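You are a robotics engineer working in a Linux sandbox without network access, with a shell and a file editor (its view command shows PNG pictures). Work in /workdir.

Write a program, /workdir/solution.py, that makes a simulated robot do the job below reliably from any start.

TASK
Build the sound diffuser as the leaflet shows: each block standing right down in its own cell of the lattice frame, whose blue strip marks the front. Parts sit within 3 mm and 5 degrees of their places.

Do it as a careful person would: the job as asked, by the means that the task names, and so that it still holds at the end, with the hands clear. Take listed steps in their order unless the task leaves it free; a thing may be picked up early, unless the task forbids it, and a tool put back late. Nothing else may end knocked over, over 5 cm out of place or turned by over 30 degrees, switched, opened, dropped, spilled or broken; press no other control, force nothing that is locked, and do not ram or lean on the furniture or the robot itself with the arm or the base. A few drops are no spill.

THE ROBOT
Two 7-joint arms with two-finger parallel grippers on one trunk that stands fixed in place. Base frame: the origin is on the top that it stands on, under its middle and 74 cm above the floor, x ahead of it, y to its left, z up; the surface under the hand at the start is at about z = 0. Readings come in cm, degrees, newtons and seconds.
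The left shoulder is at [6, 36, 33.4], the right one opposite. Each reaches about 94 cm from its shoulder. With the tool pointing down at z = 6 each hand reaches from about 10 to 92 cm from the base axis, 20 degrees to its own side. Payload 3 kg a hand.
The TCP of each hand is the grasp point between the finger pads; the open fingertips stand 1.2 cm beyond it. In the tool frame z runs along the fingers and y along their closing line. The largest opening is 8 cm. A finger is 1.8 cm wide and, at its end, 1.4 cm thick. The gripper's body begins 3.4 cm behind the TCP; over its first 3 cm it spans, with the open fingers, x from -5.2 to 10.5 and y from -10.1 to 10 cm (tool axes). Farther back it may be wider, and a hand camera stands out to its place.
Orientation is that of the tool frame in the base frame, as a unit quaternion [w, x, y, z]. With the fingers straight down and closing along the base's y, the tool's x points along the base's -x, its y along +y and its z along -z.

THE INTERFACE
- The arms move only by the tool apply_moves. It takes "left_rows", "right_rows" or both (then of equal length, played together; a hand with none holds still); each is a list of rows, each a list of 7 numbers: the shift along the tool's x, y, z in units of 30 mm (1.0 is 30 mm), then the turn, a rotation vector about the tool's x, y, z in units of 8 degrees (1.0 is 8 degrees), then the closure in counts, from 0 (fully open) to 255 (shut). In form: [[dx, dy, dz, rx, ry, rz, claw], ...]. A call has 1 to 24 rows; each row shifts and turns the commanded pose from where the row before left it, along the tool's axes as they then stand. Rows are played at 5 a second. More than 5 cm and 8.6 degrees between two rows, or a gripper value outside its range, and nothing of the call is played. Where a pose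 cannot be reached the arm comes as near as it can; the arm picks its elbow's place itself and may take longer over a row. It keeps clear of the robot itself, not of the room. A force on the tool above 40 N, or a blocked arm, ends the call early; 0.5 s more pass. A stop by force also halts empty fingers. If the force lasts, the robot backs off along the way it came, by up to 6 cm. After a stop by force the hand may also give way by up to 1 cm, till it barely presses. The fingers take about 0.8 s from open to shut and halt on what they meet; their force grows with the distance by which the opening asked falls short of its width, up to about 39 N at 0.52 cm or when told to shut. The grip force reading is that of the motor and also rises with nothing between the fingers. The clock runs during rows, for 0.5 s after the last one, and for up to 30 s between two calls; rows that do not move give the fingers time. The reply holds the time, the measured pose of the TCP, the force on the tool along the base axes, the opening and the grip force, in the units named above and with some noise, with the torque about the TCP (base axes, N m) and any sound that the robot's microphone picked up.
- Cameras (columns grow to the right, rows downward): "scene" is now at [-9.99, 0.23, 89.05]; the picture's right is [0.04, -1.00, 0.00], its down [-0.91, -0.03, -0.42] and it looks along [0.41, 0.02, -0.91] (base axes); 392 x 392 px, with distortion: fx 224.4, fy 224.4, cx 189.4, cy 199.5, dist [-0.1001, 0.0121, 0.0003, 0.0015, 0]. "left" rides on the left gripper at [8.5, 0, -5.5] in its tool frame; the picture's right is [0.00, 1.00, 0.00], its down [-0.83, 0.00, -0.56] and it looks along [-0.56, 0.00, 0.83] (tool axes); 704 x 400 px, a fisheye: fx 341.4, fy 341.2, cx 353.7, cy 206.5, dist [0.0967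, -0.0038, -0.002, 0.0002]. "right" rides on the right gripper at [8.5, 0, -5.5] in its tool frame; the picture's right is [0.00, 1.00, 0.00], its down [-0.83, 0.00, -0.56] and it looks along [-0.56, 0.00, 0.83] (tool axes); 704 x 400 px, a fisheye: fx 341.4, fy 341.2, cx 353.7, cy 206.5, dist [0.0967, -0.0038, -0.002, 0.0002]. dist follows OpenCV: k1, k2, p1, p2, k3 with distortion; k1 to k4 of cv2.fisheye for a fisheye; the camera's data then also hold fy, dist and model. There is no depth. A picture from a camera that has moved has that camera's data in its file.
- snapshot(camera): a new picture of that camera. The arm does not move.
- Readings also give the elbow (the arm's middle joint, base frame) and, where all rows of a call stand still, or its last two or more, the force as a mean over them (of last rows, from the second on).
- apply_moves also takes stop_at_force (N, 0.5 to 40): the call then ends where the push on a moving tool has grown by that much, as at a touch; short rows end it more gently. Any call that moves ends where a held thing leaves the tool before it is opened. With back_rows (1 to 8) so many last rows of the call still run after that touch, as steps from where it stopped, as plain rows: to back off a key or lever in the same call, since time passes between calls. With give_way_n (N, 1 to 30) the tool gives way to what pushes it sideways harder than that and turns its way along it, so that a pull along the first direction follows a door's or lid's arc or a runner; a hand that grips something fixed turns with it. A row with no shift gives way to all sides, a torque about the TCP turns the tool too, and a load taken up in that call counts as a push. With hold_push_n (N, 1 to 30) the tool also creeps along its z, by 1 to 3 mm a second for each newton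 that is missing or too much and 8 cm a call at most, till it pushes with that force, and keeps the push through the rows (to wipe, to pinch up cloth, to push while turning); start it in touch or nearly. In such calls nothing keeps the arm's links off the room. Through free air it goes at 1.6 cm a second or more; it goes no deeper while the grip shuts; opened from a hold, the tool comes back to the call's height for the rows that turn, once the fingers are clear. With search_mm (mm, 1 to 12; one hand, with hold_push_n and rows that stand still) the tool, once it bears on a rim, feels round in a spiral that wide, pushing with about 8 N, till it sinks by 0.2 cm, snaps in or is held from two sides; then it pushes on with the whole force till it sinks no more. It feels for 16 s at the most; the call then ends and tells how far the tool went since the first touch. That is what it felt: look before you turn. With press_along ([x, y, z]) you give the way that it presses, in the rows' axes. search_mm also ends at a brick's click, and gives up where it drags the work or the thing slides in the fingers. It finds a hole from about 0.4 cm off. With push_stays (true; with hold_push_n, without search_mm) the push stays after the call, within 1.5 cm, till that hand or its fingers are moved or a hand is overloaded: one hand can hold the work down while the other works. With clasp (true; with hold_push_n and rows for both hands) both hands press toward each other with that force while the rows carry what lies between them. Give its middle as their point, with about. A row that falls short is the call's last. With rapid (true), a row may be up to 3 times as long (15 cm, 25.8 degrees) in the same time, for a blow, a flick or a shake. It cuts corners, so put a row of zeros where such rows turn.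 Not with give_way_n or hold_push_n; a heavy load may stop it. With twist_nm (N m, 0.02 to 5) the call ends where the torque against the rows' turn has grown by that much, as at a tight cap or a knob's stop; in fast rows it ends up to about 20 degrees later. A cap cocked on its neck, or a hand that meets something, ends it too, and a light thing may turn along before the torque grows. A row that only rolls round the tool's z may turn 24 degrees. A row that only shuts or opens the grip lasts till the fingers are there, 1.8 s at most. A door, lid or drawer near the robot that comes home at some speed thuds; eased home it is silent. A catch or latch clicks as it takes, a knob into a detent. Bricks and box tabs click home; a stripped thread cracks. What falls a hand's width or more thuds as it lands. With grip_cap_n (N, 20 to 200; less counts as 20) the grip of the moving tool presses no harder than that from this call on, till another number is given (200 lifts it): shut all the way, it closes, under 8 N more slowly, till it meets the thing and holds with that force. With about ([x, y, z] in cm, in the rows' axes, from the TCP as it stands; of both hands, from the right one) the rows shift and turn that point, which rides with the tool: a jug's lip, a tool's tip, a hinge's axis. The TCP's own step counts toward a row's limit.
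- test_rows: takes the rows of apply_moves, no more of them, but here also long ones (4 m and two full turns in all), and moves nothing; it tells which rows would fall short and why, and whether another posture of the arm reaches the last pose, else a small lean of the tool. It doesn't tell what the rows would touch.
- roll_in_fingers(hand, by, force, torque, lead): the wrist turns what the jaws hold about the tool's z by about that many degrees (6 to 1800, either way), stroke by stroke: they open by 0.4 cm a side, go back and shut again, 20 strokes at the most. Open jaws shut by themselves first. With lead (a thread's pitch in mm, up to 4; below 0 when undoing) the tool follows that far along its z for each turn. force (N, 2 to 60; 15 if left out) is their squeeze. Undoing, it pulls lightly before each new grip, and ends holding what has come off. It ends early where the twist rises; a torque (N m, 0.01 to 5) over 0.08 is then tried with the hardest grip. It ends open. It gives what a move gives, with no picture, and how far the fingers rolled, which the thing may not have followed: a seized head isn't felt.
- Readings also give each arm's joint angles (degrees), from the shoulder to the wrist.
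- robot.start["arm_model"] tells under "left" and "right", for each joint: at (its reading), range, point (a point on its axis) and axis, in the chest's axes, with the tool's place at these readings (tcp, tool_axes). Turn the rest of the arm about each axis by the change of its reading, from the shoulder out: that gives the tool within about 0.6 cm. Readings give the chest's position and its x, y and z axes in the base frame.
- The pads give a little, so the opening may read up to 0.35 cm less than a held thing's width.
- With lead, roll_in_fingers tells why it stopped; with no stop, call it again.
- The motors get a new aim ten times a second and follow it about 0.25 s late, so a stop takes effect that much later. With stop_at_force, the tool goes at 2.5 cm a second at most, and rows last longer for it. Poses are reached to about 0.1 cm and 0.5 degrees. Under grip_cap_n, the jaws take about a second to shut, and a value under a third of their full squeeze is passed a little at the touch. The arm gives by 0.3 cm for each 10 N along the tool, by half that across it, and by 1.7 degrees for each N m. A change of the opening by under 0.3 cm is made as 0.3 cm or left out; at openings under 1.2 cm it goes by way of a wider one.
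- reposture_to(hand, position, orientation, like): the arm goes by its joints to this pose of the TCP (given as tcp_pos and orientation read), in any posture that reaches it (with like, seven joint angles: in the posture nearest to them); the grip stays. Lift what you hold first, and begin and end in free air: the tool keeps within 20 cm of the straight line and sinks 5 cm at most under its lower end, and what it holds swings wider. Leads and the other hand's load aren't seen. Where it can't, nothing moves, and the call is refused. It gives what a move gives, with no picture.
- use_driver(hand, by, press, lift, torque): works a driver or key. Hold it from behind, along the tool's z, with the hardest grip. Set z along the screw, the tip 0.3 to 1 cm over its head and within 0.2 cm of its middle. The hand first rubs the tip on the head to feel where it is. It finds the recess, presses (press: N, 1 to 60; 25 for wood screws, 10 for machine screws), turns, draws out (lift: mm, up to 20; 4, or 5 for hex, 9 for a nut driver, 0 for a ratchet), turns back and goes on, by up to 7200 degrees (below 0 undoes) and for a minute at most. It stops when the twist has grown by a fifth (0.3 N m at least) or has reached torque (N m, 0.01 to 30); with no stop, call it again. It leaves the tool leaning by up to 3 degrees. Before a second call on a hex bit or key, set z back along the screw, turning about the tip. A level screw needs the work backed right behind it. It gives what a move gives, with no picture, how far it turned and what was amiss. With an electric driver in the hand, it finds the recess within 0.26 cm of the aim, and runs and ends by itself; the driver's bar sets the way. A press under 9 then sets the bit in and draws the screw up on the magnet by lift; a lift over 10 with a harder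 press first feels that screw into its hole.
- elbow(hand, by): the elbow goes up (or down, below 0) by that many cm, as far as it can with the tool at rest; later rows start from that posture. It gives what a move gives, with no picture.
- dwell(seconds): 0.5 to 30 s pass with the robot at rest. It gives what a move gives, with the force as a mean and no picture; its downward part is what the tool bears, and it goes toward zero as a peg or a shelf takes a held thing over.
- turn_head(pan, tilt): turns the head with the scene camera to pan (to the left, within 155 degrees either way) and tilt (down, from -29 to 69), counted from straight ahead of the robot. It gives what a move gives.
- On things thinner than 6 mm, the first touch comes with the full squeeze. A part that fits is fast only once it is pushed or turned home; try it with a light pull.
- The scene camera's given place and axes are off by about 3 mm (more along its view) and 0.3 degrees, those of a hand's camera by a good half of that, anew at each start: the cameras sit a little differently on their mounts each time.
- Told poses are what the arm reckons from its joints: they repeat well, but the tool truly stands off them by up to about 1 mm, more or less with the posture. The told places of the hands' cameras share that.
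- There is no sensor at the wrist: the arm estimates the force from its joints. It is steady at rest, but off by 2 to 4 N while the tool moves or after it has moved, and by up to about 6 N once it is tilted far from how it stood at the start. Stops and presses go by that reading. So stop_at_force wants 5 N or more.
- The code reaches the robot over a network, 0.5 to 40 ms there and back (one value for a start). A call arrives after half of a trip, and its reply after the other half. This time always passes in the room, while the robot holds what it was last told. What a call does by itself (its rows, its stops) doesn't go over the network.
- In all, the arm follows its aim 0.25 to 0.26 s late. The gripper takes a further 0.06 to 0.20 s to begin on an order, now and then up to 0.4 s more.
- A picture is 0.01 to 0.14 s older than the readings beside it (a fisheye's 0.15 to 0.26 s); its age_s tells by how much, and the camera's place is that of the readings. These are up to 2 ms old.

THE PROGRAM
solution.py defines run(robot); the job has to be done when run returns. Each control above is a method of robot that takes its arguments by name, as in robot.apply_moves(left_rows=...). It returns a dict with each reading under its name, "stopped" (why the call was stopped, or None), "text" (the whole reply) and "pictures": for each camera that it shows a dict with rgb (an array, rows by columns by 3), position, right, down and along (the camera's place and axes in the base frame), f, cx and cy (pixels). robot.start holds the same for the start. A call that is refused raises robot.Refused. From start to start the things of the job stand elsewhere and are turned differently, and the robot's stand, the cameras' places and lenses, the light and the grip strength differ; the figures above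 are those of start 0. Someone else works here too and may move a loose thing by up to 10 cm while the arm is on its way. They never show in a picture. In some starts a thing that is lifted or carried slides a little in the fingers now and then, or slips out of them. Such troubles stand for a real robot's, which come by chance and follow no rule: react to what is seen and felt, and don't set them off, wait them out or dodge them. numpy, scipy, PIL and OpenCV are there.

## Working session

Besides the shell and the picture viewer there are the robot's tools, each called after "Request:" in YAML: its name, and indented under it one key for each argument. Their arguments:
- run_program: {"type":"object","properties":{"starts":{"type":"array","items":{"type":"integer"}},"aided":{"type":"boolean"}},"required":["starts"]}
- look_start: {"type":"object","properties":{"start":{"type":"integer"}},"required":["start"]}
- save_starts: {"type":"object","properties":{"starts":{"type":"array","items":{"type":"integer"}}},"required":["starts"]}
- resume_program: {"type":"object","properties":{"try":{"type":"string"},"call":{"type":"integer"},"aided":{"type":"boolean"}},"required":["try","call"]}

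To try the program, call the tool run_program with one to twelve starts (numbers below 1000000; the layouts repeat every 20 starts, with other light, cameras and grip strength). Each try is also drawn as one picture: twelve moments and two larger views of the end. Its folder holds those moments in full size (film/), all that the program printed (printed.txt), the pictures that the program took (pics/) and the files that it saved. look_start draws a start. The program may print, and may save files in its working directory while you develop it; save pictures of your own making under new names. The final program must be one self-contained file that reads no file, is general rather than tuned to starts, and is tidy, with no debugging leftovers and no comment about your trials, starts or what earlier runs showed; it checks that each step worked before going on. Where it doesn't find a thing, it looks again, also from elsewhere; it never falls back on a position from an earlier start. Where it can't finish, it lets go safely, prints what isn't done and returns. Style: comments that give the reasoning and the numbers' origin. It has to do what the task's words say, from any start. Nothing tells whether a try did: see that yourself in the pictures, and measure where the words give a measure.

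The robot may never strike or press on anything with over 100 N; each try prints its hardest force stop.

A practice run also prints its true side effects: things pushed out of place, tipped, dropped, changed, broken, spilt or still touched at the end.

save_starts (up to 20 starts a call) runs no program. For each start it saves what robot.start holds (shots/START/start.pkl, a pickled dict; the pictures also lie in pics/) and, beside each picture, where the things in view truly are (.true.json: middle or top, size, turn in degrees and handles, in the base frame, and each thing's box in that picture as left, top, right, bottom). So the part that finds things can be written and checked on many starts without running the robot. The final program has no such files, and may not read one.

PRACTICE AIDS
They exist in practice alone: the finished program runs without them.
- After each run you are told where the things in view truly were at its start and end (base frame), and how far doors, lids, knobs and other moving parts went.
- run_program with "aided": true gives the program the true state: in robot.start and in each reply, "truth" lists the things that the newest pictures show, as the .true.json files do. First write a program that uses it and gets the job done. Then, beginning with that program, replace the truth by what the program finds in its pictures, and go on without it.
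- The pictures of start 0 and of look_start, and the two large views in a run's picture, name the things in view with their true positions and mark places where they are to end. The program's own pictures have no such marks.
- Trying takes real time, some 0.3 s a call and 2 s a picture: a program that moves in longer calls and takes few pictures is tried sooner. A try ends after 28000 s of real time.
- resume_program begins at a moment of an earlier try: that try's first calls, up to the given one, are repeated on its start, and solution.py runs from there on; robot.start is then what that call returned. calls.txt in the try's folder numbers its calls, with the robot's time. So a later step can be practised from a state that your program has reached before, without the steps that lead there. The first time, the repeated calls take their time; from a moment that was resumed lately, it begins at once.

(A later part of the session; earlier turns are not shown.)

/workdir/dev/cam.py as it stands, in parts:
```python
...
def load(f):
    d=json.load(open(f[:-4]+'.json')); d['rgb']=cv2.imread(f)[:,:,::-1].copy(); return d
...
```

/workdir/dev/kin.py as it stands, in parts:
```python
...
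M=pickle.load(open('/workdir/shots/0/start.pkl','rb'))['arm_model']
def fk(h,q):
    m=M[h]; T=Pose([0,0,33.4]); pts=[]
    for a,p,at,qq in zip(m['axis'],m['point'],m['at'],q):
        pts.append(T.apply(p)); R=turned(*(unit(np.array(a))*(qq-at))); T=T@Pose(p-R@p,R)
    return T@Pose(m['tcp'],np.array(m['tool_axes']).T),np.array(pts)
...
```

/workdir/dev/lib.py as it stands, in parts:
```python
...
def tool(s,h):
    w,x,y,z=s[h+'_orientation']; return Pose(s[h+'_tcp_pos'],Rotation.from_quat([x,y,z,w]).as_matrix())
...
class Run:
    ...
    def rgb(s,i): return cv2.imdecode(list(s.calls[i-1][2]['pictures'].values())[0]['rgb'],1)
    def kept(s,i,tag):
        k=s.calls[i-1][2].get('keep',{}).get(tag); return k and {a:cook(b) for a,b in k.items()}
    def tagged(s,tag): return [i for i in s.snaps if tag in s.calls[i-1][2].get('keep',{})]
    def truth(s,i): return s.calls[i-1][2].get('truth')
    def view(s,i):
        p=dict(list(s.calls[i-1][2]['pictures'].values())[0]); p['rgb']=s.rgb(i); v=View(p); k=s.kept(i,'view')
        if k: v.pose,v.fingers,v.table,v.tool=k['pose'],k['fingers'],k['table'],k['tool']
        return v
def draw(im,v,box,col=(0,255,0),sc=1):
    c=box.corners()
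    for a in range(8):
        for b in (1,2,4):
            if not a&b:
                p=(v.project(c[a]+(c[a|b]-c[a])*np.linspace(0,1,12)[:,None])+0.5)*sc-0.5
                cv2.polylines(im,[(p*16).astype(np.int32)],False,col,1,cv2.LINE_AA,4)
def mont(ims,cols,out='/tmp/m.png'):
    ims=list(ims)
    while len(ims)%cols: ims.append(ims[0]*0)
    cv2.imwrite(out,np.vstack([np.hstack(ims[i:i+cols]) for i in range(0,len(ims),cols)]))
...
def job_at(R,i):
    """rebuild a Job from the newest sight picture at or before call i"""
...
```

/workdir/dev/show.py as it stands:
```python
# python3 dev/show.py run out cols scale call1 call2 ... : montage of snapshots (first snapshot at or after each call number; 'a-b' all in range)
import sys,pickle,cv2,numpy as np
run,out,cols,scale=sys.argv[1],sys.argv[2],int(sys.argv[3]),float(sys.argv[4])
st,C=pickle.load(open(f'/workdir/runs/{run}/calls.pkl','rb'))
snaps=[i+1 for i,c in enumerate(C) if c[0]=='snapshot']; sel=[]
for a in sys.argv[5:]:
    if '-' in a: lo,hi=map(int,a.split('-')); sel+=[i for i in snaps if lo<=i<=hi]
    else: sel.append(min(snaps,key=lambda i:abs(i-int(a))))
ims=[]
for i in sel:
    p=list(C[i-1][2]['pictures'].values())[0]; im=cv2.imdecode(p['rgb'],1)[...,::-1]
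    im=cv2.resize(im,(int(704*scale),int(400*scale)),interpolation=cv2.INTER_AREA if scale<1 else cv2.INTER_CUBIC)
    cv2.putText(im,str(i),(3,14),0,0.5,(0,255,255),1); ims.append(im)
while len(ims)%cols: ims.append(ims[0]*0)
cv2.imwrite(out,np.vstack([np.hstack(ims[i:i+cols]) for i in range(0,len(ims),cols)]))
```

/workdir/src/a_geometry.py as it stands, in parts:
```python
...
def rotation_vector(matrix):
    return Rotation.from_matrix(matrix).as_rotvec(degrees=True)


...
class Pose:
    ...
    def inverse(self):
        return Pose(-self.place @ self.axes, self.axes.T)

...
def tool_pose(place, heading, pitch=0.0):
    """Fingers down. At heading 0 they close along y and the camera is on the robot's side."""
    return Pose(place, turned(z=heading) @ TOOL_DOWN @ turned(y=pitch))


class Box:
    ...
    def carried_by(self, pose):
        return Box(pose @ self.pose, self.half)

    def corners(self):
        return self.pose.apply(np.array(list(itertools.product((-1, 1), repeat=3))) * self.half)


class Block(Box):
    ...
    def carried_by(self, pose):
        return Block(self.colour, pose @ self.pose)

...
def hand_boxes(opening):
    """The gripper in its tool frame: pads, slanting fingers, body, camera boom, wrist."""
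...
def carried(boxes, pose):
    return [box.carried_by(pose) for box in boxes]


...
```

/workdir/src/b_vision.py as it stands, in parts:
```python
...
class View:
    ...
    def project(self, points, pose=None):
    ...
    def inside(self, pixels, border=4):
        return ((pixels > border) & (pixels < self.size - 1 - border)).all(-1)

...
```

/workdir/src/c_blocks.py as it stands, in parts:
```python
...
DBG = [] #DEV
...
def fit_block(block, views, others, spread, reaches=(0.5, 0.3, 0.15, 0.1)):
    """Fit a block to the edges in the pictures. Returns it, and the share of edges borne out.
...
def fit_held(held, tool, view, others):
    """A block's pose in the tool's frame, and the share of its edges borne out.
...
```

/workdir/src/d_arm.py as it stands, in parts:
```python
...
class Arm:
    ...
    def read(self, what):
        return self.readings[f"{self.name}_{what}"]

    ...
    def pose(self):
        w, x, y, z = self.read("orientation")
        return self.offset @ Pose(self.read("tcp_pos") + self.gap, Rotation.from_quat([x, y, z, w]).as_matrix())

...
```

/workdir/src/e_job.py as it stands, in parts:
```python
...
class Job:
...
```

View /tmp/m.png

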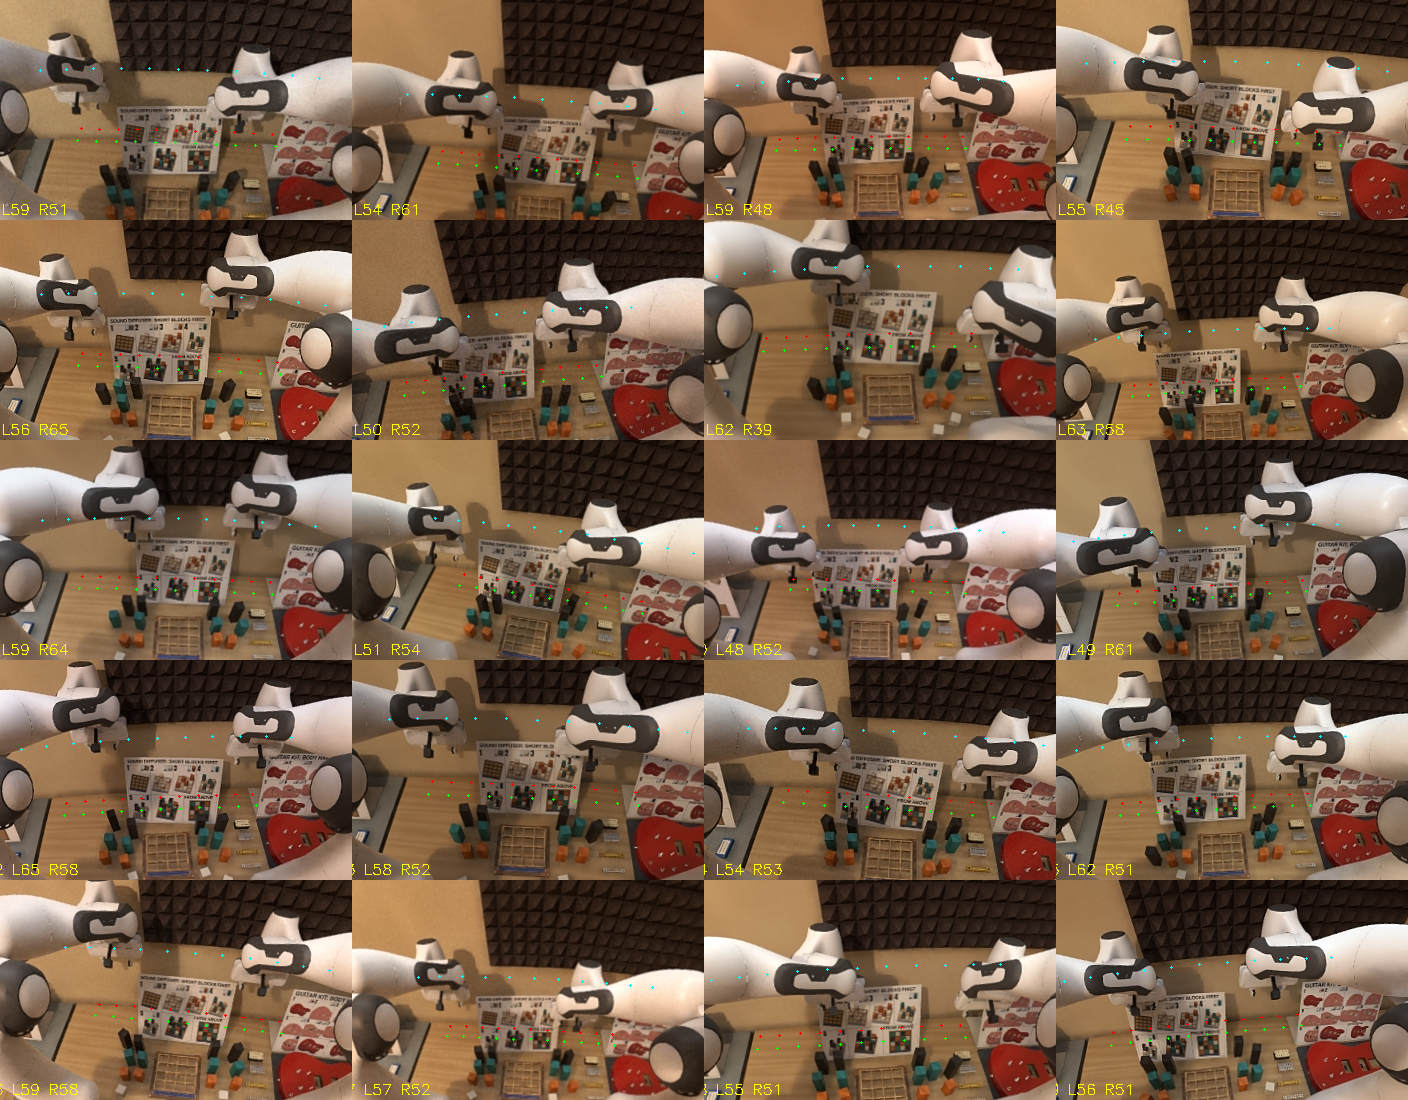

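```bash
cd /workdir && cat dev/layouts.py dev/plan.py; cat > /tmp/k2.py <<'E'
exec(open('/workdir/dev/kin.py').read().split("if __name__")[0])
import json,glob
out=[]
for s in range(20):
    t=json.load(open(glob.glob(f'/workdir/shots/{s}/pics/*scene*.true.json')[0])); t=t if isinstance(t,list) else t.get('things',t)
    f=[x for x in t if 'frame' in str(x.get('name'))]
    out.append((s,[ (x.get('middle') or x.get('top'))[:2] for x in f][:1]))
print(out)
def sweep(h,q0,q1):
    b=0;low=99
    for t in np.linspace(0,1,21):
        T,p=fk(h,np.array(q0)*(1-t)+np.array(q1)*t); c=np.vstack([x.corners() for x in carried(hand_boxes(8),T)]); b=max(b,c[:,0].max(),p[:,0].max()+7); low=min(low,c[:,2].min())
    return round(b,1),round(low,1)
ready=[60,-11,0,127,-12,86,-27]
print(sweep('right',ready,[43,-40,-67,119,-37,82,-11]))
for pl in ([44,-68,40],[36,-62,38],[34,-62,38],[32,-64,38]):
    P=tool_pose(pl,0)
    def f(q):
        T,p=fk('right',q); return [*(T.place-P.place),*rotation_vector(T.axes@P.axes.T),(q[0]-43)*0.05]
    q=least_squares(f,[43,-40,-67,119,-37,82,-11]).x; print(pl,q.round(),sweep('right',ready,q))
E
python3 /tmp/k2.py
```

```text
exec(open('/workdir/dev/lib.py').read())
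def layout(s):
    out={}
    for c in ('scene','left','right'):
        for t in json.load(open(f'/workdir/shots/{s}/pics/000_{c}.true.json'))['things']:
            if t['name'].endswith('block'): out[tuple(t['centre'][:2])]=Block.standing(t['name'].split()[0],np.array([*t['centre'][:2],0.]),t['yaw'])
    return list(out.values())
if __name__=='__main__':
    ims=[];K=4.2
    COL=dict(white=(255,255,255),orange=(0,130,255),teal=(160,160,0),black=(0,0,0))
    for s in range(20):
        im=np.full((int(66*K),int(90*K),3),(120,160,190),np.uint8); P=lambda p:np.array([(45-p[1])*K,(58-p[0])*K])
        bl=layout(s)
        for b in bl: cv2.fillConvexPoly(im,np.array([P(b.pose.apply([x,y,0])) for x,y in((1.9,1.9),(1.9,-1.9),(-1.9,-1.9),(-1.9,1.9))]).astype(np.int32),COL[b.colour])
        for sd in (1,-1):
            cv2.circle(im,P([6,36*sd]).astype(int).tolist(),int(28*K),(0,0,200),1); cv2.rectangle(im,P([-7,28*sd]).astype(int).tolist(),P([13,44*sd]).astype(int).tolist(),(90,90,90),1)
        cv2.rectangle(im,P([-6,-3]).astype(int).tolist(),P([8.3,3]).astype(int).tolist(),(90,90,90),-1)
        cv2.putText(im,f'{s} n={len(bl)}',(3,14),0,0.5,(0,0,0),1); cv2.rectangle(im,(0,0),(im.shape[1]-1,im.shape[0]-1),(0,0,0),1); ims.append(im)
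    mont(ims,5)
# offline planner test with everything "in reach" if strain < 1.3
exec(open('/workdir/dev/layouts.py').read().split("if __name__")[0])
import sys
class Rb: start=pickle.load(open('/workdir/shots/0/start.pkl','rb'))
R=Run('015_start0'); 
for s in map(int,sys.argv[1:]):
    j=Job(Rb); j.loose=layout(s); j.frame=Pose([35 if s else 25,2.5,0]); j.plan={(r,c):dict(T='teal',W='white',B='black',O='orange')[k] for r,row in enumerate('TWBO BOTW WBOT OTWB'.split()) for c,k in enumerate(row)}
    t=time.time(); G=[g for b in j.loose if b.colour=='white' for g in j.grasps(b,True)]; print(s,len(G),time.time()-t)
    for b in j.loose:
        if b.colour=='white':
            for g in sorted([g for g in G if g.block is b],key=lambda g:-g.merit)[:4]: p=b.pose@g.hold; print('  ',b.pose.place[:2],g.arm.name,round(p.heading),round(p.tilt),g.opening,g.to_cell,len(g.in_way),round(g.merit,2))
[(0, []), (1, []), (2, []), (3, []), (4, []), (5, []), (6, []), (7, []), (8, []), (9, []), (10, []), (11, []), (12, []), (13, []), (14, []), (15, []), (16, []), (17, []), (18, []), (19, [])]
(np.float64(59.0), np.float64(33.0))
[44, -68, 40] [ 43. -40. -67. 119. -37.  82. -12.] (np.float64(59.0), np.float64(33.0))
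[36, -62, 38] [ 43. -72. -56. 135. -53.  99.   6.] (np.float64(51.3), np.float64(33.0))
[34, -62, 38] [ 43. -78. -54. 136. -55. 104.   8.] (np.float64(50.2), np.float64(33.0))
[32, -64, 38] [ 43. -84. -54. 136. -58. 109.   6.] (np.float64(49.5), np.float64(33.0))
```

```bash
cd /workdir && cat > /tmp/k2.py <<'E'
exec(open('/workdir/dev/kin.py').read().split("if __name__")[0])
t=json.load(open('/workdir/shots/0/pics/000_scene.true.json'))['things']; print(set(x['name'] for x in t))
def sweep(h,q0,q1):
    b=0;low=99
    for t in np.linspace(0,1,21):
        T,p=fk(h,np.array(q0)*(1-t)+np.array(q1)*t); c=np.vstack([x.corners() for x in carried(hand_boxes(8),T)]); b=max(b,c[:,0].max(),p[:,0].max()+7); low=min(low,c[:,2].min())
    return round(b,1),round(low,1)
ready=[60,-11,0,127,-12,86,-27]
for pl in ([39,-64,39],[38,-66,38]):
    P=tool_pose(pl,0)
    def f(q):
        T,p=fk('right',q); return [*(T.place-P.place),*rotation_vector(T.axes@P.axes.T),(q[0]-41)*0.05]
    q=least_squares(f,[43,-40,-67,119,-37,82,-11]).x; print(pl,q.round(),sweep('right',ready,q),fk('right',q)[1][2:4].round())
print(M['right']['range'])
R=Run('018_start16'); j,b=job_at(R,260)
print([(x.colour,x.pose.place[:2].round(1),round(x.pose.heading)) for x in j.loose if x.colour=='white'], j.frame.place)
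E
python3 /tmp/k2.py; grep -a "choose\|TROU\|test" runs/018_start16/notes.txt | grep -v "stops so far\|every row is in reach" | tail -12 | cut -c1-220; cat dev/exp3.py
```

```text
{'teal block', 'orange block', 'white block', 'black block'}
[39, -64, 39] [ 41. -59. -59. 129. -47.  91.  -0.] (np.float64(54.1), np.float64(33.0)) [[-14. -54.  50.]
 [ -8. -58.  54.]]
[38, -66, 38] [ 41. -62. -61. 129. -50.  92.  -2.] (np.float64(54.1), np.float64(33.0)) [[-15. -54.  48.]
 [ -9. -58.  52.]]
[[-164.0, 164.0], [-99.0, 99.0], [-164.0, 164.0], [6.0, 174.0], [-164.0, 164.0], [-33.0, 179.0], [-209.0, 119.0]]
[('white', array([ 8.2, -5.3]), 2), ('white', array([18.8, 25.4]), 74)] [29.9  2.5  0. ]
109  157.9 choose right white [12.73  5.5   2.28] -144 tilt 12 depth 1.00 5.60 merit 0.92 cell in_way 0 failed 0
125  181.4 TROUBLE the block slipped out of the fingers
166  240.5 choose left white [22.28  7.55  5.14] -134 tilt 2 depth 1.50 5.60 merit 1.26 cell in_way 0 failed 0
199  285.6 choose right white [18.73 25.47  2.32] 164 tilt 12 depth 1.00 5.60 merit -1.62 cell in_way 1 failed 0
200  285.6 choose right orange [26.28 25.13  3.58] 101 tilt 0 depth 0.60 4.70 merit -2.32 ASIDE in_way 0 failed 0
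214  302.9 test right hand would fall short: row 4, 5 (row 4: joint 2, 4 at its end (1 is at the shoulder); short by 13.2 cm and 9.0 degrees; another posture of the arm reaches the last pose)
230  326.7 choose right white [18.73 25.47  2.32] 164 tilt 12 depth 1.00 5.60 merit 0.38 cell in_way 0 failed 0
259  364.2 TROUBLE no white block can be taken
277  386.0 TROUBLE no white block can be taken
294  405.5 TROUBLE no white block can be taken
311  422.9 TROUBLE no white block can be taken
328  441.5 TROUBLE no white block can be taken
def run(robot):
    job = Job(robot)
    for arm in job.arms:
        arm.follow([arm.pose.at_height(max(30, arm.pose.place[2]))])
        arm.follow([Pose([min(48, arm.pose.place[0]), *arm.pose.place[1:]], arm.pose.axes)])
        arm.follow([arm.pose.at_height(36)])
    out = []
    for arm in job.arms:
        job.take_turn(arm)
        for name, (x, y, yaw) in dict(a=(2.2, 18.7, -121), b=(14.8, -21.9, -87), c=(8.0, -5.3, 0)).items():
            for hd in range(0, 360, 30):
                line = ""
                for pitch in (-33, -24, -12, 0, 12, 24, 36, 48, 60):
                    pose = tool_pose([x, y, 3.9], yaw + hd, pitch)
                    if abs(arm.wrist(pose)) > 175 or arm.strain(pose) > 2.5 or job.room(pose, 5.2) < -2.5:
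                        line += "  "; continue
                    hover = pose.at_height(14)
                    route = [Pose([30, 0, 30], pose.axes), hover.shifted([8, 0, 10]), hover, pose]
                    poses = [p for s, g in zip([arm.pose, *route], route) for p in arm.between(s, g, 25.0, 60.0)]
                    t = robot.test_rows(**arm.rows(poses[:24]))["text"]
                    c = "O" if "fall short" not in t else "b" if "robot's body" in t else "a" if "other arm" in t else "j" if "joint" in t else "?"
                    if c != "O" and "another posture" in t: c += "+"
                    if c[0] == "?": note(t[:200])
                    line += c.ljust(2)
                if line.strip(): out.append("%s %s hd%s %4d wr %4d |%s|" % (name, arm.name, "*" if hd % 90 == 0 else " ", wrapped(yaw + hd), arm.wrist(pose), line))
    open("out.txt", "w").write("\n".join(sorted(out)))
```

```bash
cd /workdir && cat > /tmp/k3.py <<'E'
exec(open('/workdir/dev/lib.py').read())
R=Run('018_start16'); j,b=job_at(R,260)
c=[]
for i in R.snaps:
    v=R.view(i); p=v.project(np.array([5.,-2,5])); d=np.linalg.norm(v.pose.place-[5,0,5])
    if v.inside(p,60) and (np.array([5,0,5])-v.pose.place)@v.pose.axes[:,2]>0: c.append((d,i))
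c.sort(); sel=[]
for d,i in c:
    if all(np.linalg.norm(R.view(i).pose.place-R.view(k).pose.place)>7 for k in sel): sel.append(i)
print([(i,R.view(i).pose.place.round()) for i in sel])
ims=[]
for i in sel[:6]:
    v=R.view(i); im=cv2.resize(R.rgb(i)[...,::-1],None,fx=3,fy=3,interpolation=cv2.INTER_CUBIC); im=(255*(im/255.)**0.6).astype(np.uint8)
    for bx in Job(_Rb).fixed[:3]: draw(im,v,bx,sc=3)
    p=(v.project(np.array([5.,-2,5]))*3).astype(int); im=cv2.copyMakeBorder(im,260,260,260,260,0); ims.append(im[p[1]:p[1]+520,p[0]:p[0]+520])
mont(ims,3)
E
python3 /tmp/k3.py
```

```text
[(115, array([20., 11., 20.])), (153, array([24., -2., 31.])), (81, array([ 30., -19.,  21.])), (163, array([24., 18., 32.])), (8, array([30.,  8., 43.])), (45, array([30., -8., 43.])), (50, array([ 30., -26.,  43.]))]
```

View /tmp/m.png

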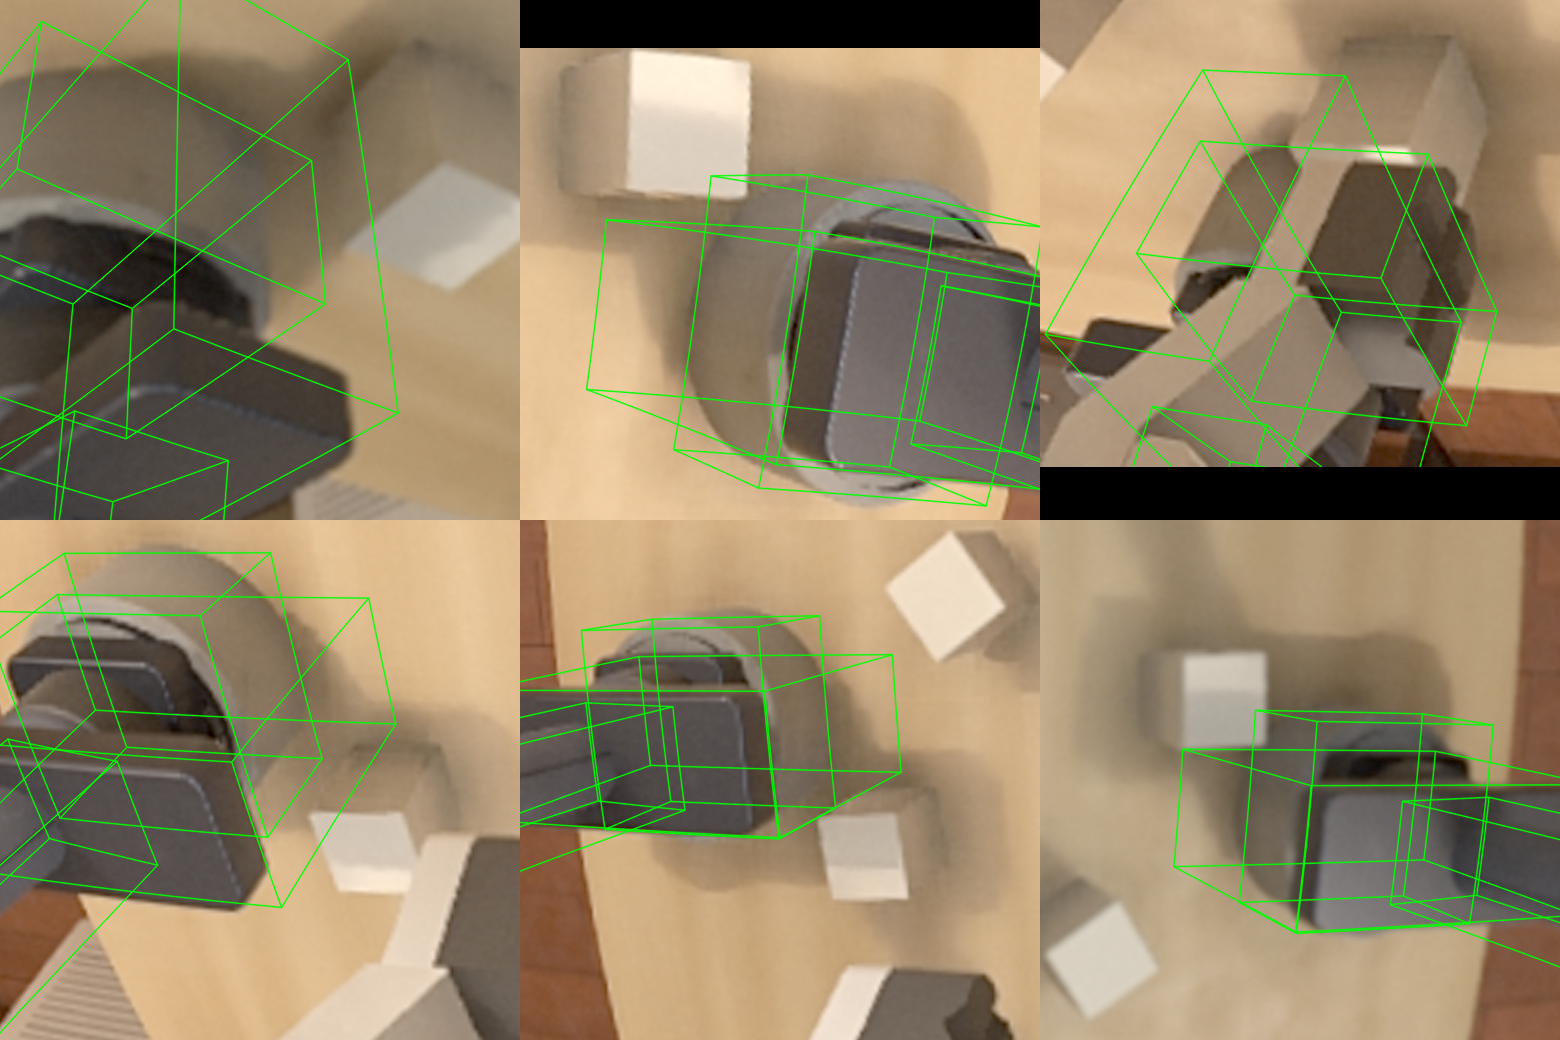

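```bash
cd /workdir && awk '$1>=392 && $1<=436' runs/018_start4/notes.txt | grep -av "stops so far" | cut -c1-260 | head -60
```

```text
392  575.5 test every row is in reach
392  575.5 choose left orange [15.   -6.06  1.96] -61 tilt 42 depth 1.50 5.60 merit -3.03 ASIDE in_way 0 failed 0
393  576.7 grip 8.00 7.96 0.10 [-0.2, -0.1, -3.3] None
394  578.5 move left [30.08  2.31 16.  ] -90 err [-0.51  0.77  0.13] [-0.08  0.08  0.02] [-1.1, -0.5, -1.3] 7.96 None
395  580.4 move left [15.97 -7.8  16.  ] -61 err [-0.33  0.21 -0.38] [ 0.03 -0.14 -0.19] [-0.4, -0.6, -2.4] 7.96 None
396  581.1 move left [15.97 -7.8  16.  ] -61 err [ 0.07  0.41 -0.28] [-0.06 -0.09 -0.16] [-0.4, -0.6, -2.4] 7.96 None
398  582.2 sight [ 0.15 -1.02  0.63] [-0.   -0.    0.05] 0.90
399  583.3 grip 5.60 5.57 0.00 [-1.2, -1.6, -2.9] None
400  587.4 move left [15.99 -7.91  7.03] -61 err [ 0.37 -0.21 -0.3 ] [ 0.   -0.09  0.33] [0.6, -2.7, -4.4] 5.57 None
402  588.5 sight [-0.13  0.2  -0.3 ] [ 0.    0.01 -0.04] 1.00
403  589.4 move left [15.98 -7.89  6.5 ] -61 err [-0.17  0.73 -0.31] [ 0.07  0.42 -0.24] [-0.8, -2.1, -2.5] 5.57 None
404  591.4 move left [15.98 -7.89  2.8 ] -61 err [ 0.11 -0.64  0.19] [ 0.16  0.07 -0.21] [1.0, -1.2, -3.0] 5.57 None
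405  593.5 grip 0 3.76 31.10 [1.2, -1.0, -2.8] None
406  593.5 test every row is in reach
406  593.5 aside [39.  39.   3.5] 0 -60 48 failed 0
407  595.8 move left [15.99 -7.95 20.56] -61 err [-0.8   1.24 -0.11] [-0.02  0.09  0.2 ] [1.1, -2.1, -3.4] 3.76 None
408  599.8 move left [38.57 -7.95 20.56] -60 err [0.61 0.42 1.16] [ 0.1  -0.14  0.19] [-1.3, -3.9, 1.0] 3.76 None
409  600.7 SOUND ['left hand out of reach, approached as far as the arm can: row 2 (row 2: joint 6 at its end (1 is at the shoulder); short by 2.1 cm and 0.0 degrees)']
409  600.7 move left [38.57 39.71 20.56] -60 err [   0.79 -430.34    0.7 ] [0.24 0.02 0.06] [-0.2, -4.0, 0.5] 3.76 None
409  600.7 TROUBLE the arm fell short
410  601.5 move left [38.65 -3.33 23.63] -60 err [0.42 0.87 0.1 ] [ 0.13 -0.08 -0.05] [0.0, -3.4, -0.4] 3.76 None
412  602.6 measure  [0.94 0.01 2.  ] chg [-0.36  0.01  0.07] [ 0.14  1.07 -0.45] 0.62
413  602.6 test left hand would fall short: row 2, 3, 4, 5 (row 2: joint 6 at its end (1 is at the shoulder); short by 20.3 cm and 1.0 degrees; another posture of the arm reaches the last pose)
414  602.6 test left hand would fall short: row 2, 3, 4, 5, 6 (row 2: joint 6 at its end (1 is at the shoulder); short by 9.0 cm and 2.0 degrees; another posture of the arm reaches the last pose)
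415  602.6 test left hand would fall short: row 3, 4 (row 3: joint 5, 6 at its end (1 is at the shoulder); short by 8.4 cm and 0.0 degrees; another posture of the arm reaches the last pose)
416  602.6 test every row is in reach
416  602.6 aside [48.  39.   3.5] 0 -60 49 failed 1
417  606.0 move left [38.67 -3.32 20.52] -60 err [-0.12  0.13  0.64] [0. 0. 0.] [-3.0, -4.7, 1.1] 3.76 None
418  608.1 move left [47.52 39.76 20.52] -60 err [ -48.01 -230.65   -0.4 ] [0.62 0.47 0.07] [-2.9, -3.0, 0.7] 3.76 stopped in row 8 (left hand): the arm was blocked (arm near the robot's body); the commanded pose is now the measured one
418  608.1 TROUBLE stopped in row 8 (left hand): the arm was blocked (arm near the robot's body); the commanded pose is now the measured one
419  608.9 move left [42.72 16.69 23.48] -60 err [ 0.02 -0.83  0.5 ] [-0.02  0.06  0.14] [-0.6, -2.8, 0.0] 3.76 None
421  610.1 measure  [0.94 0.   1.99] chg [ 0.05 -0.08 -0.1 ] [-0.4  -0.5   0.46] 0.75
422  610.1 test every row is in reach
422  610.1 aside [39.  39.   3.5] 0 -60 48 failed 0
423  613.1 move left [42.75 16.64 20.53] -60 err [-0.12 -0.37 -0.49] [0. 0. 0.] [-0.3, -2.8, 1.3] 3.76 None
424  616.2 move left [38.56 39.75 20.53] -60 err [0.58 0.23 0.75] [ 0.07 -0.01  0.13] [-1.7, -2.5, -0.3] 3.76 None
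425  617.7 move left [38.56 39.75  8.53] -60 err [-0.39  0.44 -0.35] [ 0.09  0.04 -0.17] [-0.6, -2.1, 0.1] 3.76 None
427  618.9 measure SLID [ 1.22 -0.07  1.8 ] chg [ 2.79 -0.76 -1.93] [ 1.31 10.91 -1.31] 0.69
428  622.0 move left [38.54 39.81  7.47] -60 err [-0.07  0.26  0.38] [-0.25  0.13  0.09] [-1.6, -4.2, -1.2] 3.76 None
429  623.9 move left [38.54 39.81  4.67] -60 err [ 0.42  0.87 12.98] [1.25 1.23 0.49] [-2.8, 0.1, -1.5] 3.76 stopped in row 7 (left hand): the force on the tool changed by as much as was asked; the commanded pose now lies on the row's line, as far along as the
429  623.9 down [0.01 0.13 0.47]
430  624.5 grip 4.80 4.77 0.00 [0.3, -5.4, 1.2] stopped in row 1 (left hand): the force on the tool passed its limit at 40 N (the readings are from after the stop); the commanded pose is now the measured one
431  626.0 move left [38.51 39.71 10.51] -60 err [-0.22  0.13 -0.18] [0. 0. 0.] [-1.1, -3.7, 0.4] 4.77 None
433  627.1 sight [-1.1  -1.54  0.54] [ 0.03 -0.02  5.96] 0.31
433  627.1 TROUBLE the block did not stay where it was set down
434  629.1 move left [38.46 39.71 33.  ] -60 err [ 0.33 -0.21 -0.07] [0.11 0.11 0.16] [0.7, -4.7, 1.8] 4.77 None
435  637.3 repose left [58.7, -10.8, 1.4, 126.9, -12.0, 85.9, -26.9] None
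```

```bash
cd /workdir && python3 - <<'E'
import pickle
st,C=pickle.load(open('/workdir/runs/018_start4/calls.pkl','rb'))
for i in list(range(403,433)):
    c=C[i-1]
    if c[0]=='apply_moves': r=c[2]; print(i,len(c[1]['left_rows']),[round(x) for x in r['left_joint angles']],[round(x,1) for x in r['left_tcp_pos']],r['left_ft_force'],r['left_grip_width'])
E
python3 dev/show.py 018_start4 /tmp/m.png 3 0.7 396-433
```

```text
403 1 [67, 33, 7, 115, 6, 73, 9] [15.9, -7.5, 6.3] [-0.8, -2.1, -2.5] 5.57
404 2 [68, 38, 6, 114, 5, 70, 10] [15.9, -7.7, 2.6] [1.0, -1.2, -3.0] 5.57
405 1 [68, 38, 6, 114, 5, 70, 10] [15.9, -7.7, 2.6] [1.2, -1.0, -2.8] 3.76
407 6 [65, 18, 9, 115, 6, 89, 11] [15.8, -7.5, 20.4] [1.1, -2.1, -3.4] 3.76
408 12 [-4, 23, 61, 151, 19, -33, -34] [38.5, -7.6, 20.5] [-1.3, -3.9, 1.0] 3.76
409 14 [-12, 16, 60, 158, 0, -33, -20] [38.6, -3.0, 20.5] [-0.2, -4.0, 0.5] 3.76
410 1 [-28, 8, 72, 159, -12, -28, -6] [38.6, -3.0, 23.5] [0.0, -3.4, -0.4] 3.76
417 1 [-12, 16, 59, 158, 0, -33, -20] [38.6, -3.0, 20.4] [-3.0, -4.7, 1.1] 3.76
418 13 [-84, 32, 86, 170, -34, -20, -31] [42.6, 17.0, 20.3] [-2.9, -3.0, 0.7] 3.76
419 1 [-96, 34, 98, 171, -37, -13, -26] [42.6, 16.9, 23.3] [-0.6, -2.8, 0.0] 3.76
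423 1 [-84, 31, 86, 170, -35, -20, -30] [42.6, 16.9, 20.3] [-0.3, -2.8, 1.3] 3.76
424 7 [-158, 36, 127, 172, 38, 34, -118] [38.5, 40.0, 20.4] [-1.7, -2.5, -0.3] 3.76
425 4 [-109, 33, 78, 165, 59, 19, -150] [38.4, 40.1, 8.3] [-0.6, -2.1, 0.1] 3.76
428 2 [-110, 43, 69, 163, 55, 23, -158] [38.5, 40.1, 7.3] [-1.6, -4.2, -1.2] 3.76
429 10 [-106, 45, 66, 162, 55, 19, -159] [38.5, 40.1, 5.7] [-2.8, 0.1, -1.5] 3.76
430 1 [-106, 45, 65, 162, 55, 20, -160] [38.5, 40.0, 5.8] [0.3, -5.4, 1.2] 4.77
431 2 [-118, 37, 79, 165, 56, 27, -153] [38.4, 40.0, 10.3] [-1.1, -3.7, 0.4] 4.77
```

View /tmp/m.png

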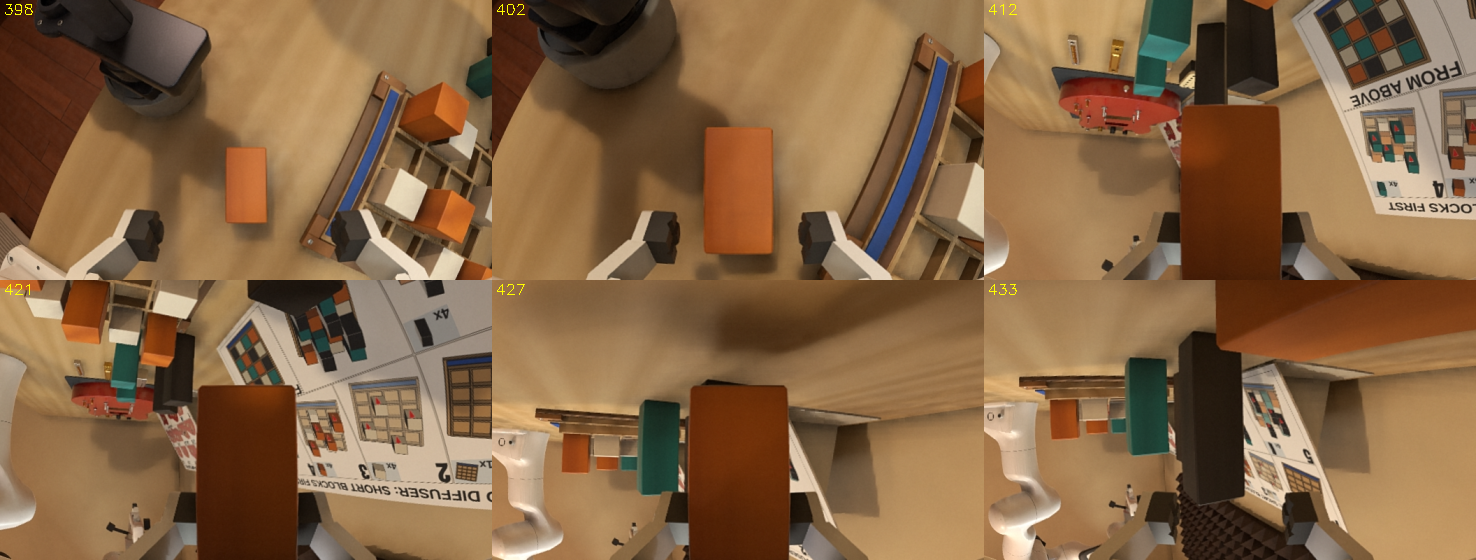

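```bash
cd /workdir && cat > /tmp/k4.py <<'E'
exec(open('/workdir/dev/lib.py').read())
R=Run('018_start4'); ims=[]
for i in (412,421,427):
    v=R.view(i); k=R.kept(i,'measure'); b=k['block']
    for mode in (0,1):
        if mode==0: f,sh=fit_block(b,[v],k['others'],(0.3,0.3,0.3,2,2,1))
        else:
            h,sh=fit_held(b.carried_by(v.tool.inverse()),v.tool,v,k['others']); f=h.carried_by(v.tool); f,sh2=fit_block(f,[v],k['others'],(0.3,0.3,0.3,2,2,1))
        im=cv2.resize(R.rgb(i)[...,::-1],None,fx=2,fy=2); im=(255*(im/255.)**0.6).astype(np.uint8); draw(im,v,f,sc=2)
        meas,mis,w=DBG
        for p,m,ww in zip(meas[0][2].found,mis,w): cv2.circle(im,tuple(((p+.5)*2).astype(int).tolist()),int(2+4*ww),(255,0,0) if abs(m)<1.2 else (0,0,255),2)
        print(i,mode,round(sh,2),len(w),(f.pose.place-b.pose.place)@v.tool.axes*10,rotation_vector(f.pose.axes@b.pose.axes.T)@v.tool.axes, mis.round(1), w.round(1))
        ims.append(im[200:800,450:950])
mont(ims[::2]+ims[1::2],3)
E
python3 /tmp/k4.py
```

```text
412 0 0.62 12 [-0.36  0.01  0.07] [ 0.14  1.07 -0.45] [ 0.6  0.1 -0.2 -0.4  0.4 -2.6 -0.1 -2.8 -0.3 -0.5  0.2  0.7] [1. 1. 1. 1. 1. 1. 1. 0. 1. 1. 1. 1.]
412 1 0.62 12 [-0.32  0.06  0.22] [ 0.05  1.82 -0.62] [ 0.5  0.  -0.2 -0.3  0.2 -2.6 -0.  -2.8 -0.2 -0.5  0.2  0.6] [1. 1. 1. 1. 1. 1. 1. 0. 1. 1. 1. 1.]
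421 0 0.75 12 [ 0.05 -0.08 -0.1 ] [-0.4  -0.5   0.46] [-0.  -0.2  0.1  0.1  0.2 -0.5 -0.3  1.  -0.1  0.3 -0.  -0.1] [1. 1. 1. 1. 1. 1. 1. 1. 1. 1. 1. 1.]
421 1 0.75 12 [ 0.03 -0.09 -0.16] [-0.45 -0.86  0.49] [ 0.  -0.2  0.1  0.1  0.3 -0.5 -0.4  0.7 -0.2  0.3 -0.  -0. ] [1. 1. 1. 1. 1. 1. 1. 1. 1. 1. 1. 1.]
427 0 0.44 12 [ 1.34 -0.68 -3.08] [ 0.01 -0.22  0.03] [-0.2 -2.2 -0.2  0.2 -0.3  4.9 -0.   5.3  0.  -0.1 -3.4  1. ] [1. 0. 1. 1. 1. 1. 1. 1. 1. 1. 1. 0.]
427 1 0.69 12 [ 2.66 -0.69 -1.89] [ 1.6  10.64 -1.56] [-0.1 -3.6 -0.2  0.3  2.6 -0.2 -0.   0.   0.5 -0.3 -0.  -3.2] [1. 0. 1. 1. 1. 1. 1. 1. 1. 1. 1. 1.]
```

View /tmp/m.png

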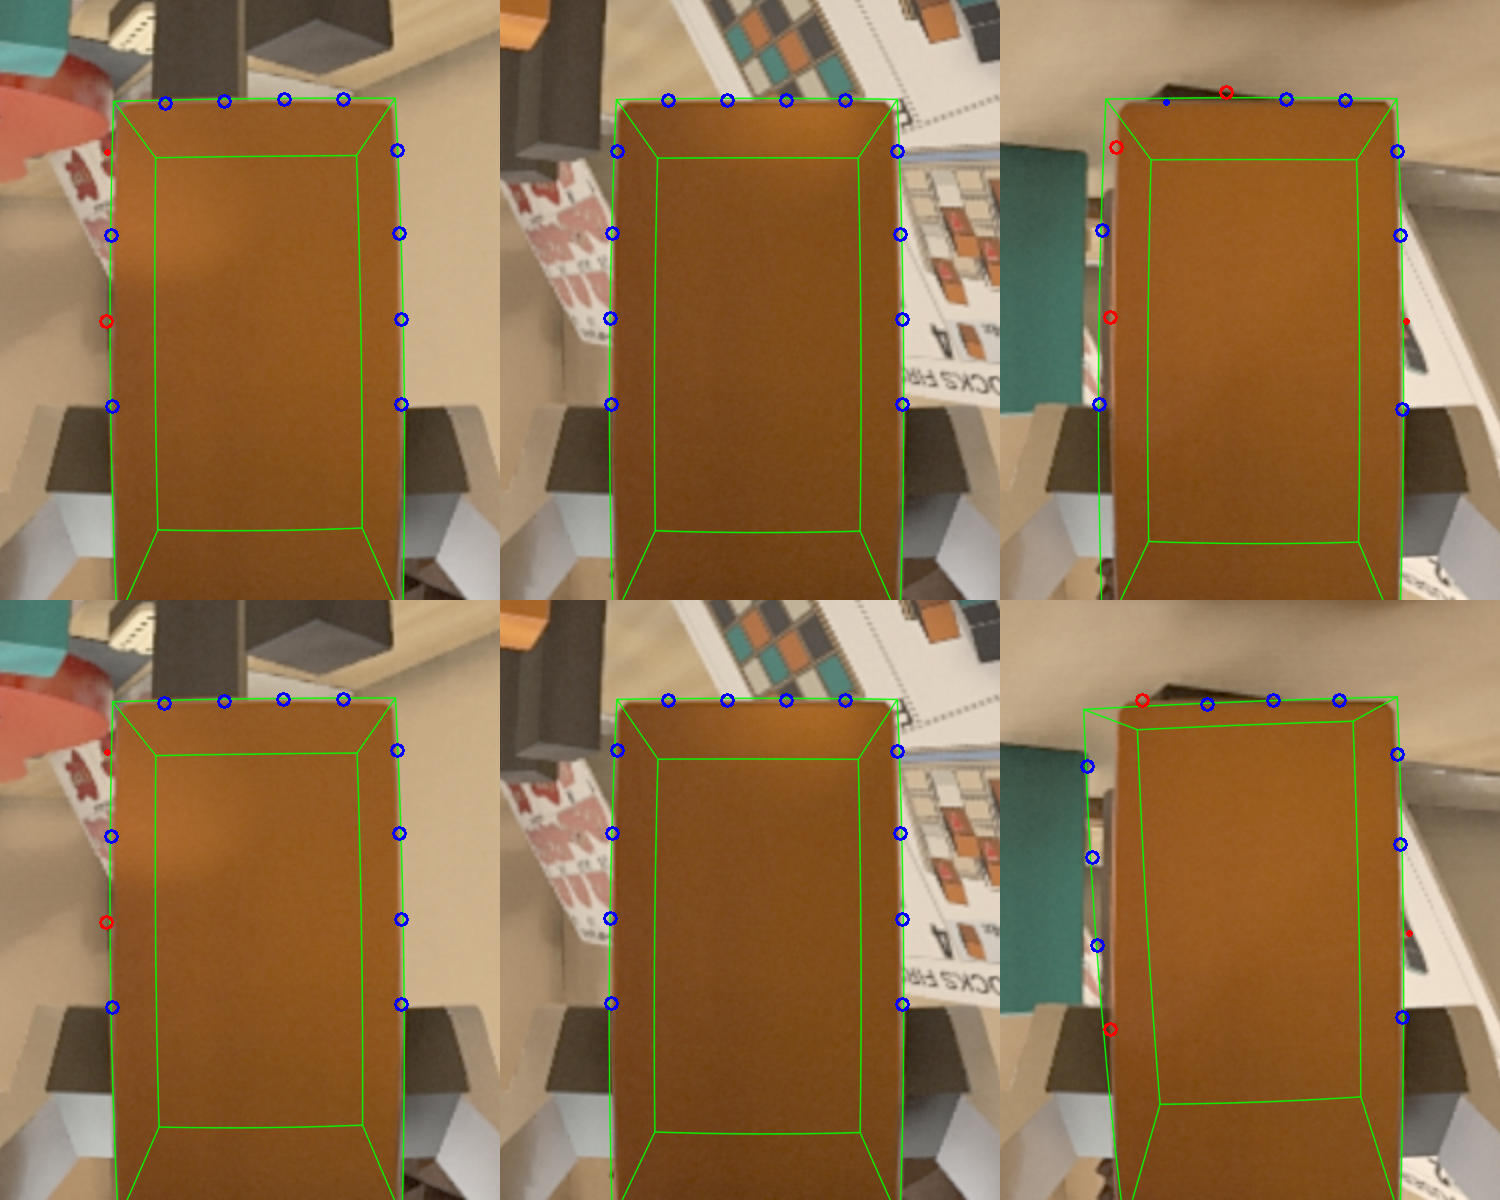

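```bash
cd /workdir && cat dev/u2.py; python3 - <<'E'
exec(open('/workdir/dev/lib.py').read())
import os
for r in sorted(os.listdir('/workdir/runs')):
    if os.path.exists(f'/workdir/runs/{r}/calls.pkl'):
        R=Run(r); print(r,len(R.tagged('measure')),len(R.tagged('sight')),end=' | ')
R=Run('018_start4'); print(R.truth(427))
E
```

```text
exec(open('/workdir/dev/lib.py').read())
LEAST_QUALITY=0.15
for fn in OLD[int(__import__("sys").argv[1])::2]:
    L=pickle.load(open(fn,'rb'))
    S=[l for l in L if l[0] in('side','mid')]
    V=[oldview(l) for l in S]
    for v in V: v.table=v.table_hue()
    f=find_frame(V[1]); plan,sheet=read_plan(oldview([l for l in L if l[0]=='leaf'][0]),f)
    if '005' in fn:
      for h in ('left','right'):
        m,o,q=calibrate([oldview(l) for l in L if l[1]==h and l[0] in('mid','lat')],f,[])
        for v,l in zip(V,S):
            if l[1]==h: v.pose=o@v.told@m
    T={}
    for l in L:
        for t in l[2]['truth']: T[tuple(t['centre'])]=t
    others=[sheet,Box(f@Pose([0,0,RIM/2]),[9,9,RIM/2]),Box.between([-10,-3,0],[8.3,3,10.5]),Box.between([-10,-3,0],[3,3,80])]+[Box(Pose([3,36*s,15]),[10,8,15]) for s in (1,-1)]
    t0=time.time(); out=[]
    for c in ('teal','orange','black','white'):
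        B=find_standing(c,V,others,6); others+=B
        for b in B:
            tt=min((t for t in T.values() if t['name'].startswith(c)),key=lambda t:np.linalg.norm(b.pose.place-t['centre']))
            e=np.linalg.norm((b.pose.place-tt['centre'])[:2]); ey=(b.pose.heading-tt['yaw']+45)%90-45
            out.append((c,e,ey,*b.q,b.pose.place))
    good=[o for o in out if o[1]<1.2]
    print(fn[-10:-8],len(T),len(good),'maxerr %.2f %.1f'%(max(o[1] for o in good),max(abs(o[2]) for o in good)),
      ' '.join('%s%d %.2f/%.2f'%(c[0],sum(o[0]==c for o in good),min([o[3] for o in good if o[0]==c],default=0),min([o[4] for o in good if o[0]==c],default=0)) for c in LENGTH),'t %.1f'%(time.time()-t0),*['%s %.2f %.2f %s'%(o[0],o[3],o[4],o[5].round()) for o in out if o[1]>=1.2])
006_start30 0 0 | 007_start30 0 0 | 008_start30 0 0 | 009_start30 0 0 | 010_start30 2 2 | 011_start30 0 0 | 012_start30 0 0 | 013_start30 24 10 | 014_start30 27 34 | 015_start0 2 4 | 015_start1 5 8 | 015_start2 20 32 | 015_start3 22 32 | 015_start4 0 0 | 015_start5 8 12 | 016_start4 0 0 | 017_start0 4 10 | 017_start16 6 4 | 017_start4 7 16 | 017_start5 17 36 | 018_start0 17 35 | 018_start16 4 11 | 018_start4 22 48 | [{'name': 'white block', 'centre': [41.5, 4.7, 3.8], 'size': [3.8, 3.8, 4.5], 'yaw': -90.0, 'tilt': 0, 'foot_top_z': [1.5, 6.0]}, {'name': 'white block', 'centre': [28.4, 0.3, 3.8], 'size': [3.8, 3.8, 4.5], 'yaw': 0.0, 'tilt': 0, 'foot_top_z': [1.5, 6.0]}, {'name': 'white block', 'centre': [32.8, 9.1, 3.8], 'size': [3.8, 3.8, 4.5], 'yaw': 0.0, 'tilt': 0, 'foot_top_z': [1.5, 6.0]}, {'name': 'white block', 'centre': [37.1, -4.0, 3.8], 'size': [3.8, 3.8, 4.5], 'yaw': 0.0, 'tilt': 0, 'foot_top_z': [1.5, 6.0]}, {'name': 'orange block', 'centre': [38.8, 39.3, 6.2], 'size': [3.8, 3.8, 7.0], 'yaw': 120.0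, 'tilt': 180, 'foot_top_z': [2.7, 9.8]}, {'name': 'orange block', 'centre': [41.6, -4.0, 5.0], 'size': [3.8, 3.8, 7.0], 'yaw': 180.0, 'tilt': 0, 'foot_top_z': [1.5, 8.5]}, {'name': 'orange block', 'centre': [32.8, 0.3, 5.0], 'size': [3.8, 3.8, 7.0], 'yaw': -90.0, 'tilt': 0, 'foot_top_z': [1.5, 8.5]}, {'name': 'orange block', 'centre': [28.3, 9.2, 5.0], 'size': [3.8, 3.8, 7.0], 'yaw': 180.0, 'tilt': 0, 'foot_top_z': [1.5, 8.5]}, {'name': 'teal block', 'centre': [45.6, 25.2, 4.8], 'size': [3.8, 3.8, 9.5], 'yaw': -99.0, 'tilt': 0, 'foot_top_z': [0.0, 9.5]}, {'name': 'teal block', 'centre': [38.3, 22.7, 4.8], 'size': [3.8, 3.8, 9.5], 'yaw': -91.0, 'tilt': 0, 'foot_top_z': [0.0, 9.5]}, {'name': 'teal block', 'centre': [37.8, -13.6, 4.8], 'size': [3.8, 3.8, 9.5], 'yaw': -93.0, 'tilt': 0, 'foot_top_z': [0.0, 9.5]}, {'name': 'teal block', 'centre': [38.7, -24.8, 4.8], 'size': [3.8, 3.8, 9.5], 'yaw': -87.0, 'tilt': 0, 'foot_top_z': [0.0, 9.5]}, {'name': 'black block', 'centre': [41.6, 31.6, 6.0], 'size': [3.8, 3.8, 12.0], 'yaw': -87.0, 'tilt': 0, 'foot_top_z': [0.0, 12.0]}, {'name': 'black block', 'centre': [45.3, 17.6, 6.0], 'size': [3.8, 3.8, 12.0], 'yaw': -92.0, 'tilt': 0, 'foot_top_z': [0.0, 12.0]}, {'name': 'black block', 'centre': [46.6, -12.5, 6.0], 'size': [3.8, 3.8, 12.0], 'yaw': -99.0, 'tilt': 0, 'foot_top_z': [0.0, 12.0]}, {'name': 'black block', 'centre': [46.3, -21.2, 6.0], 'size': [3.8, 3.8, 12.0], 'yaw': -54.0, 'tilt': 0, 'foot_top_z': [0.0, 12.0]}]
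```

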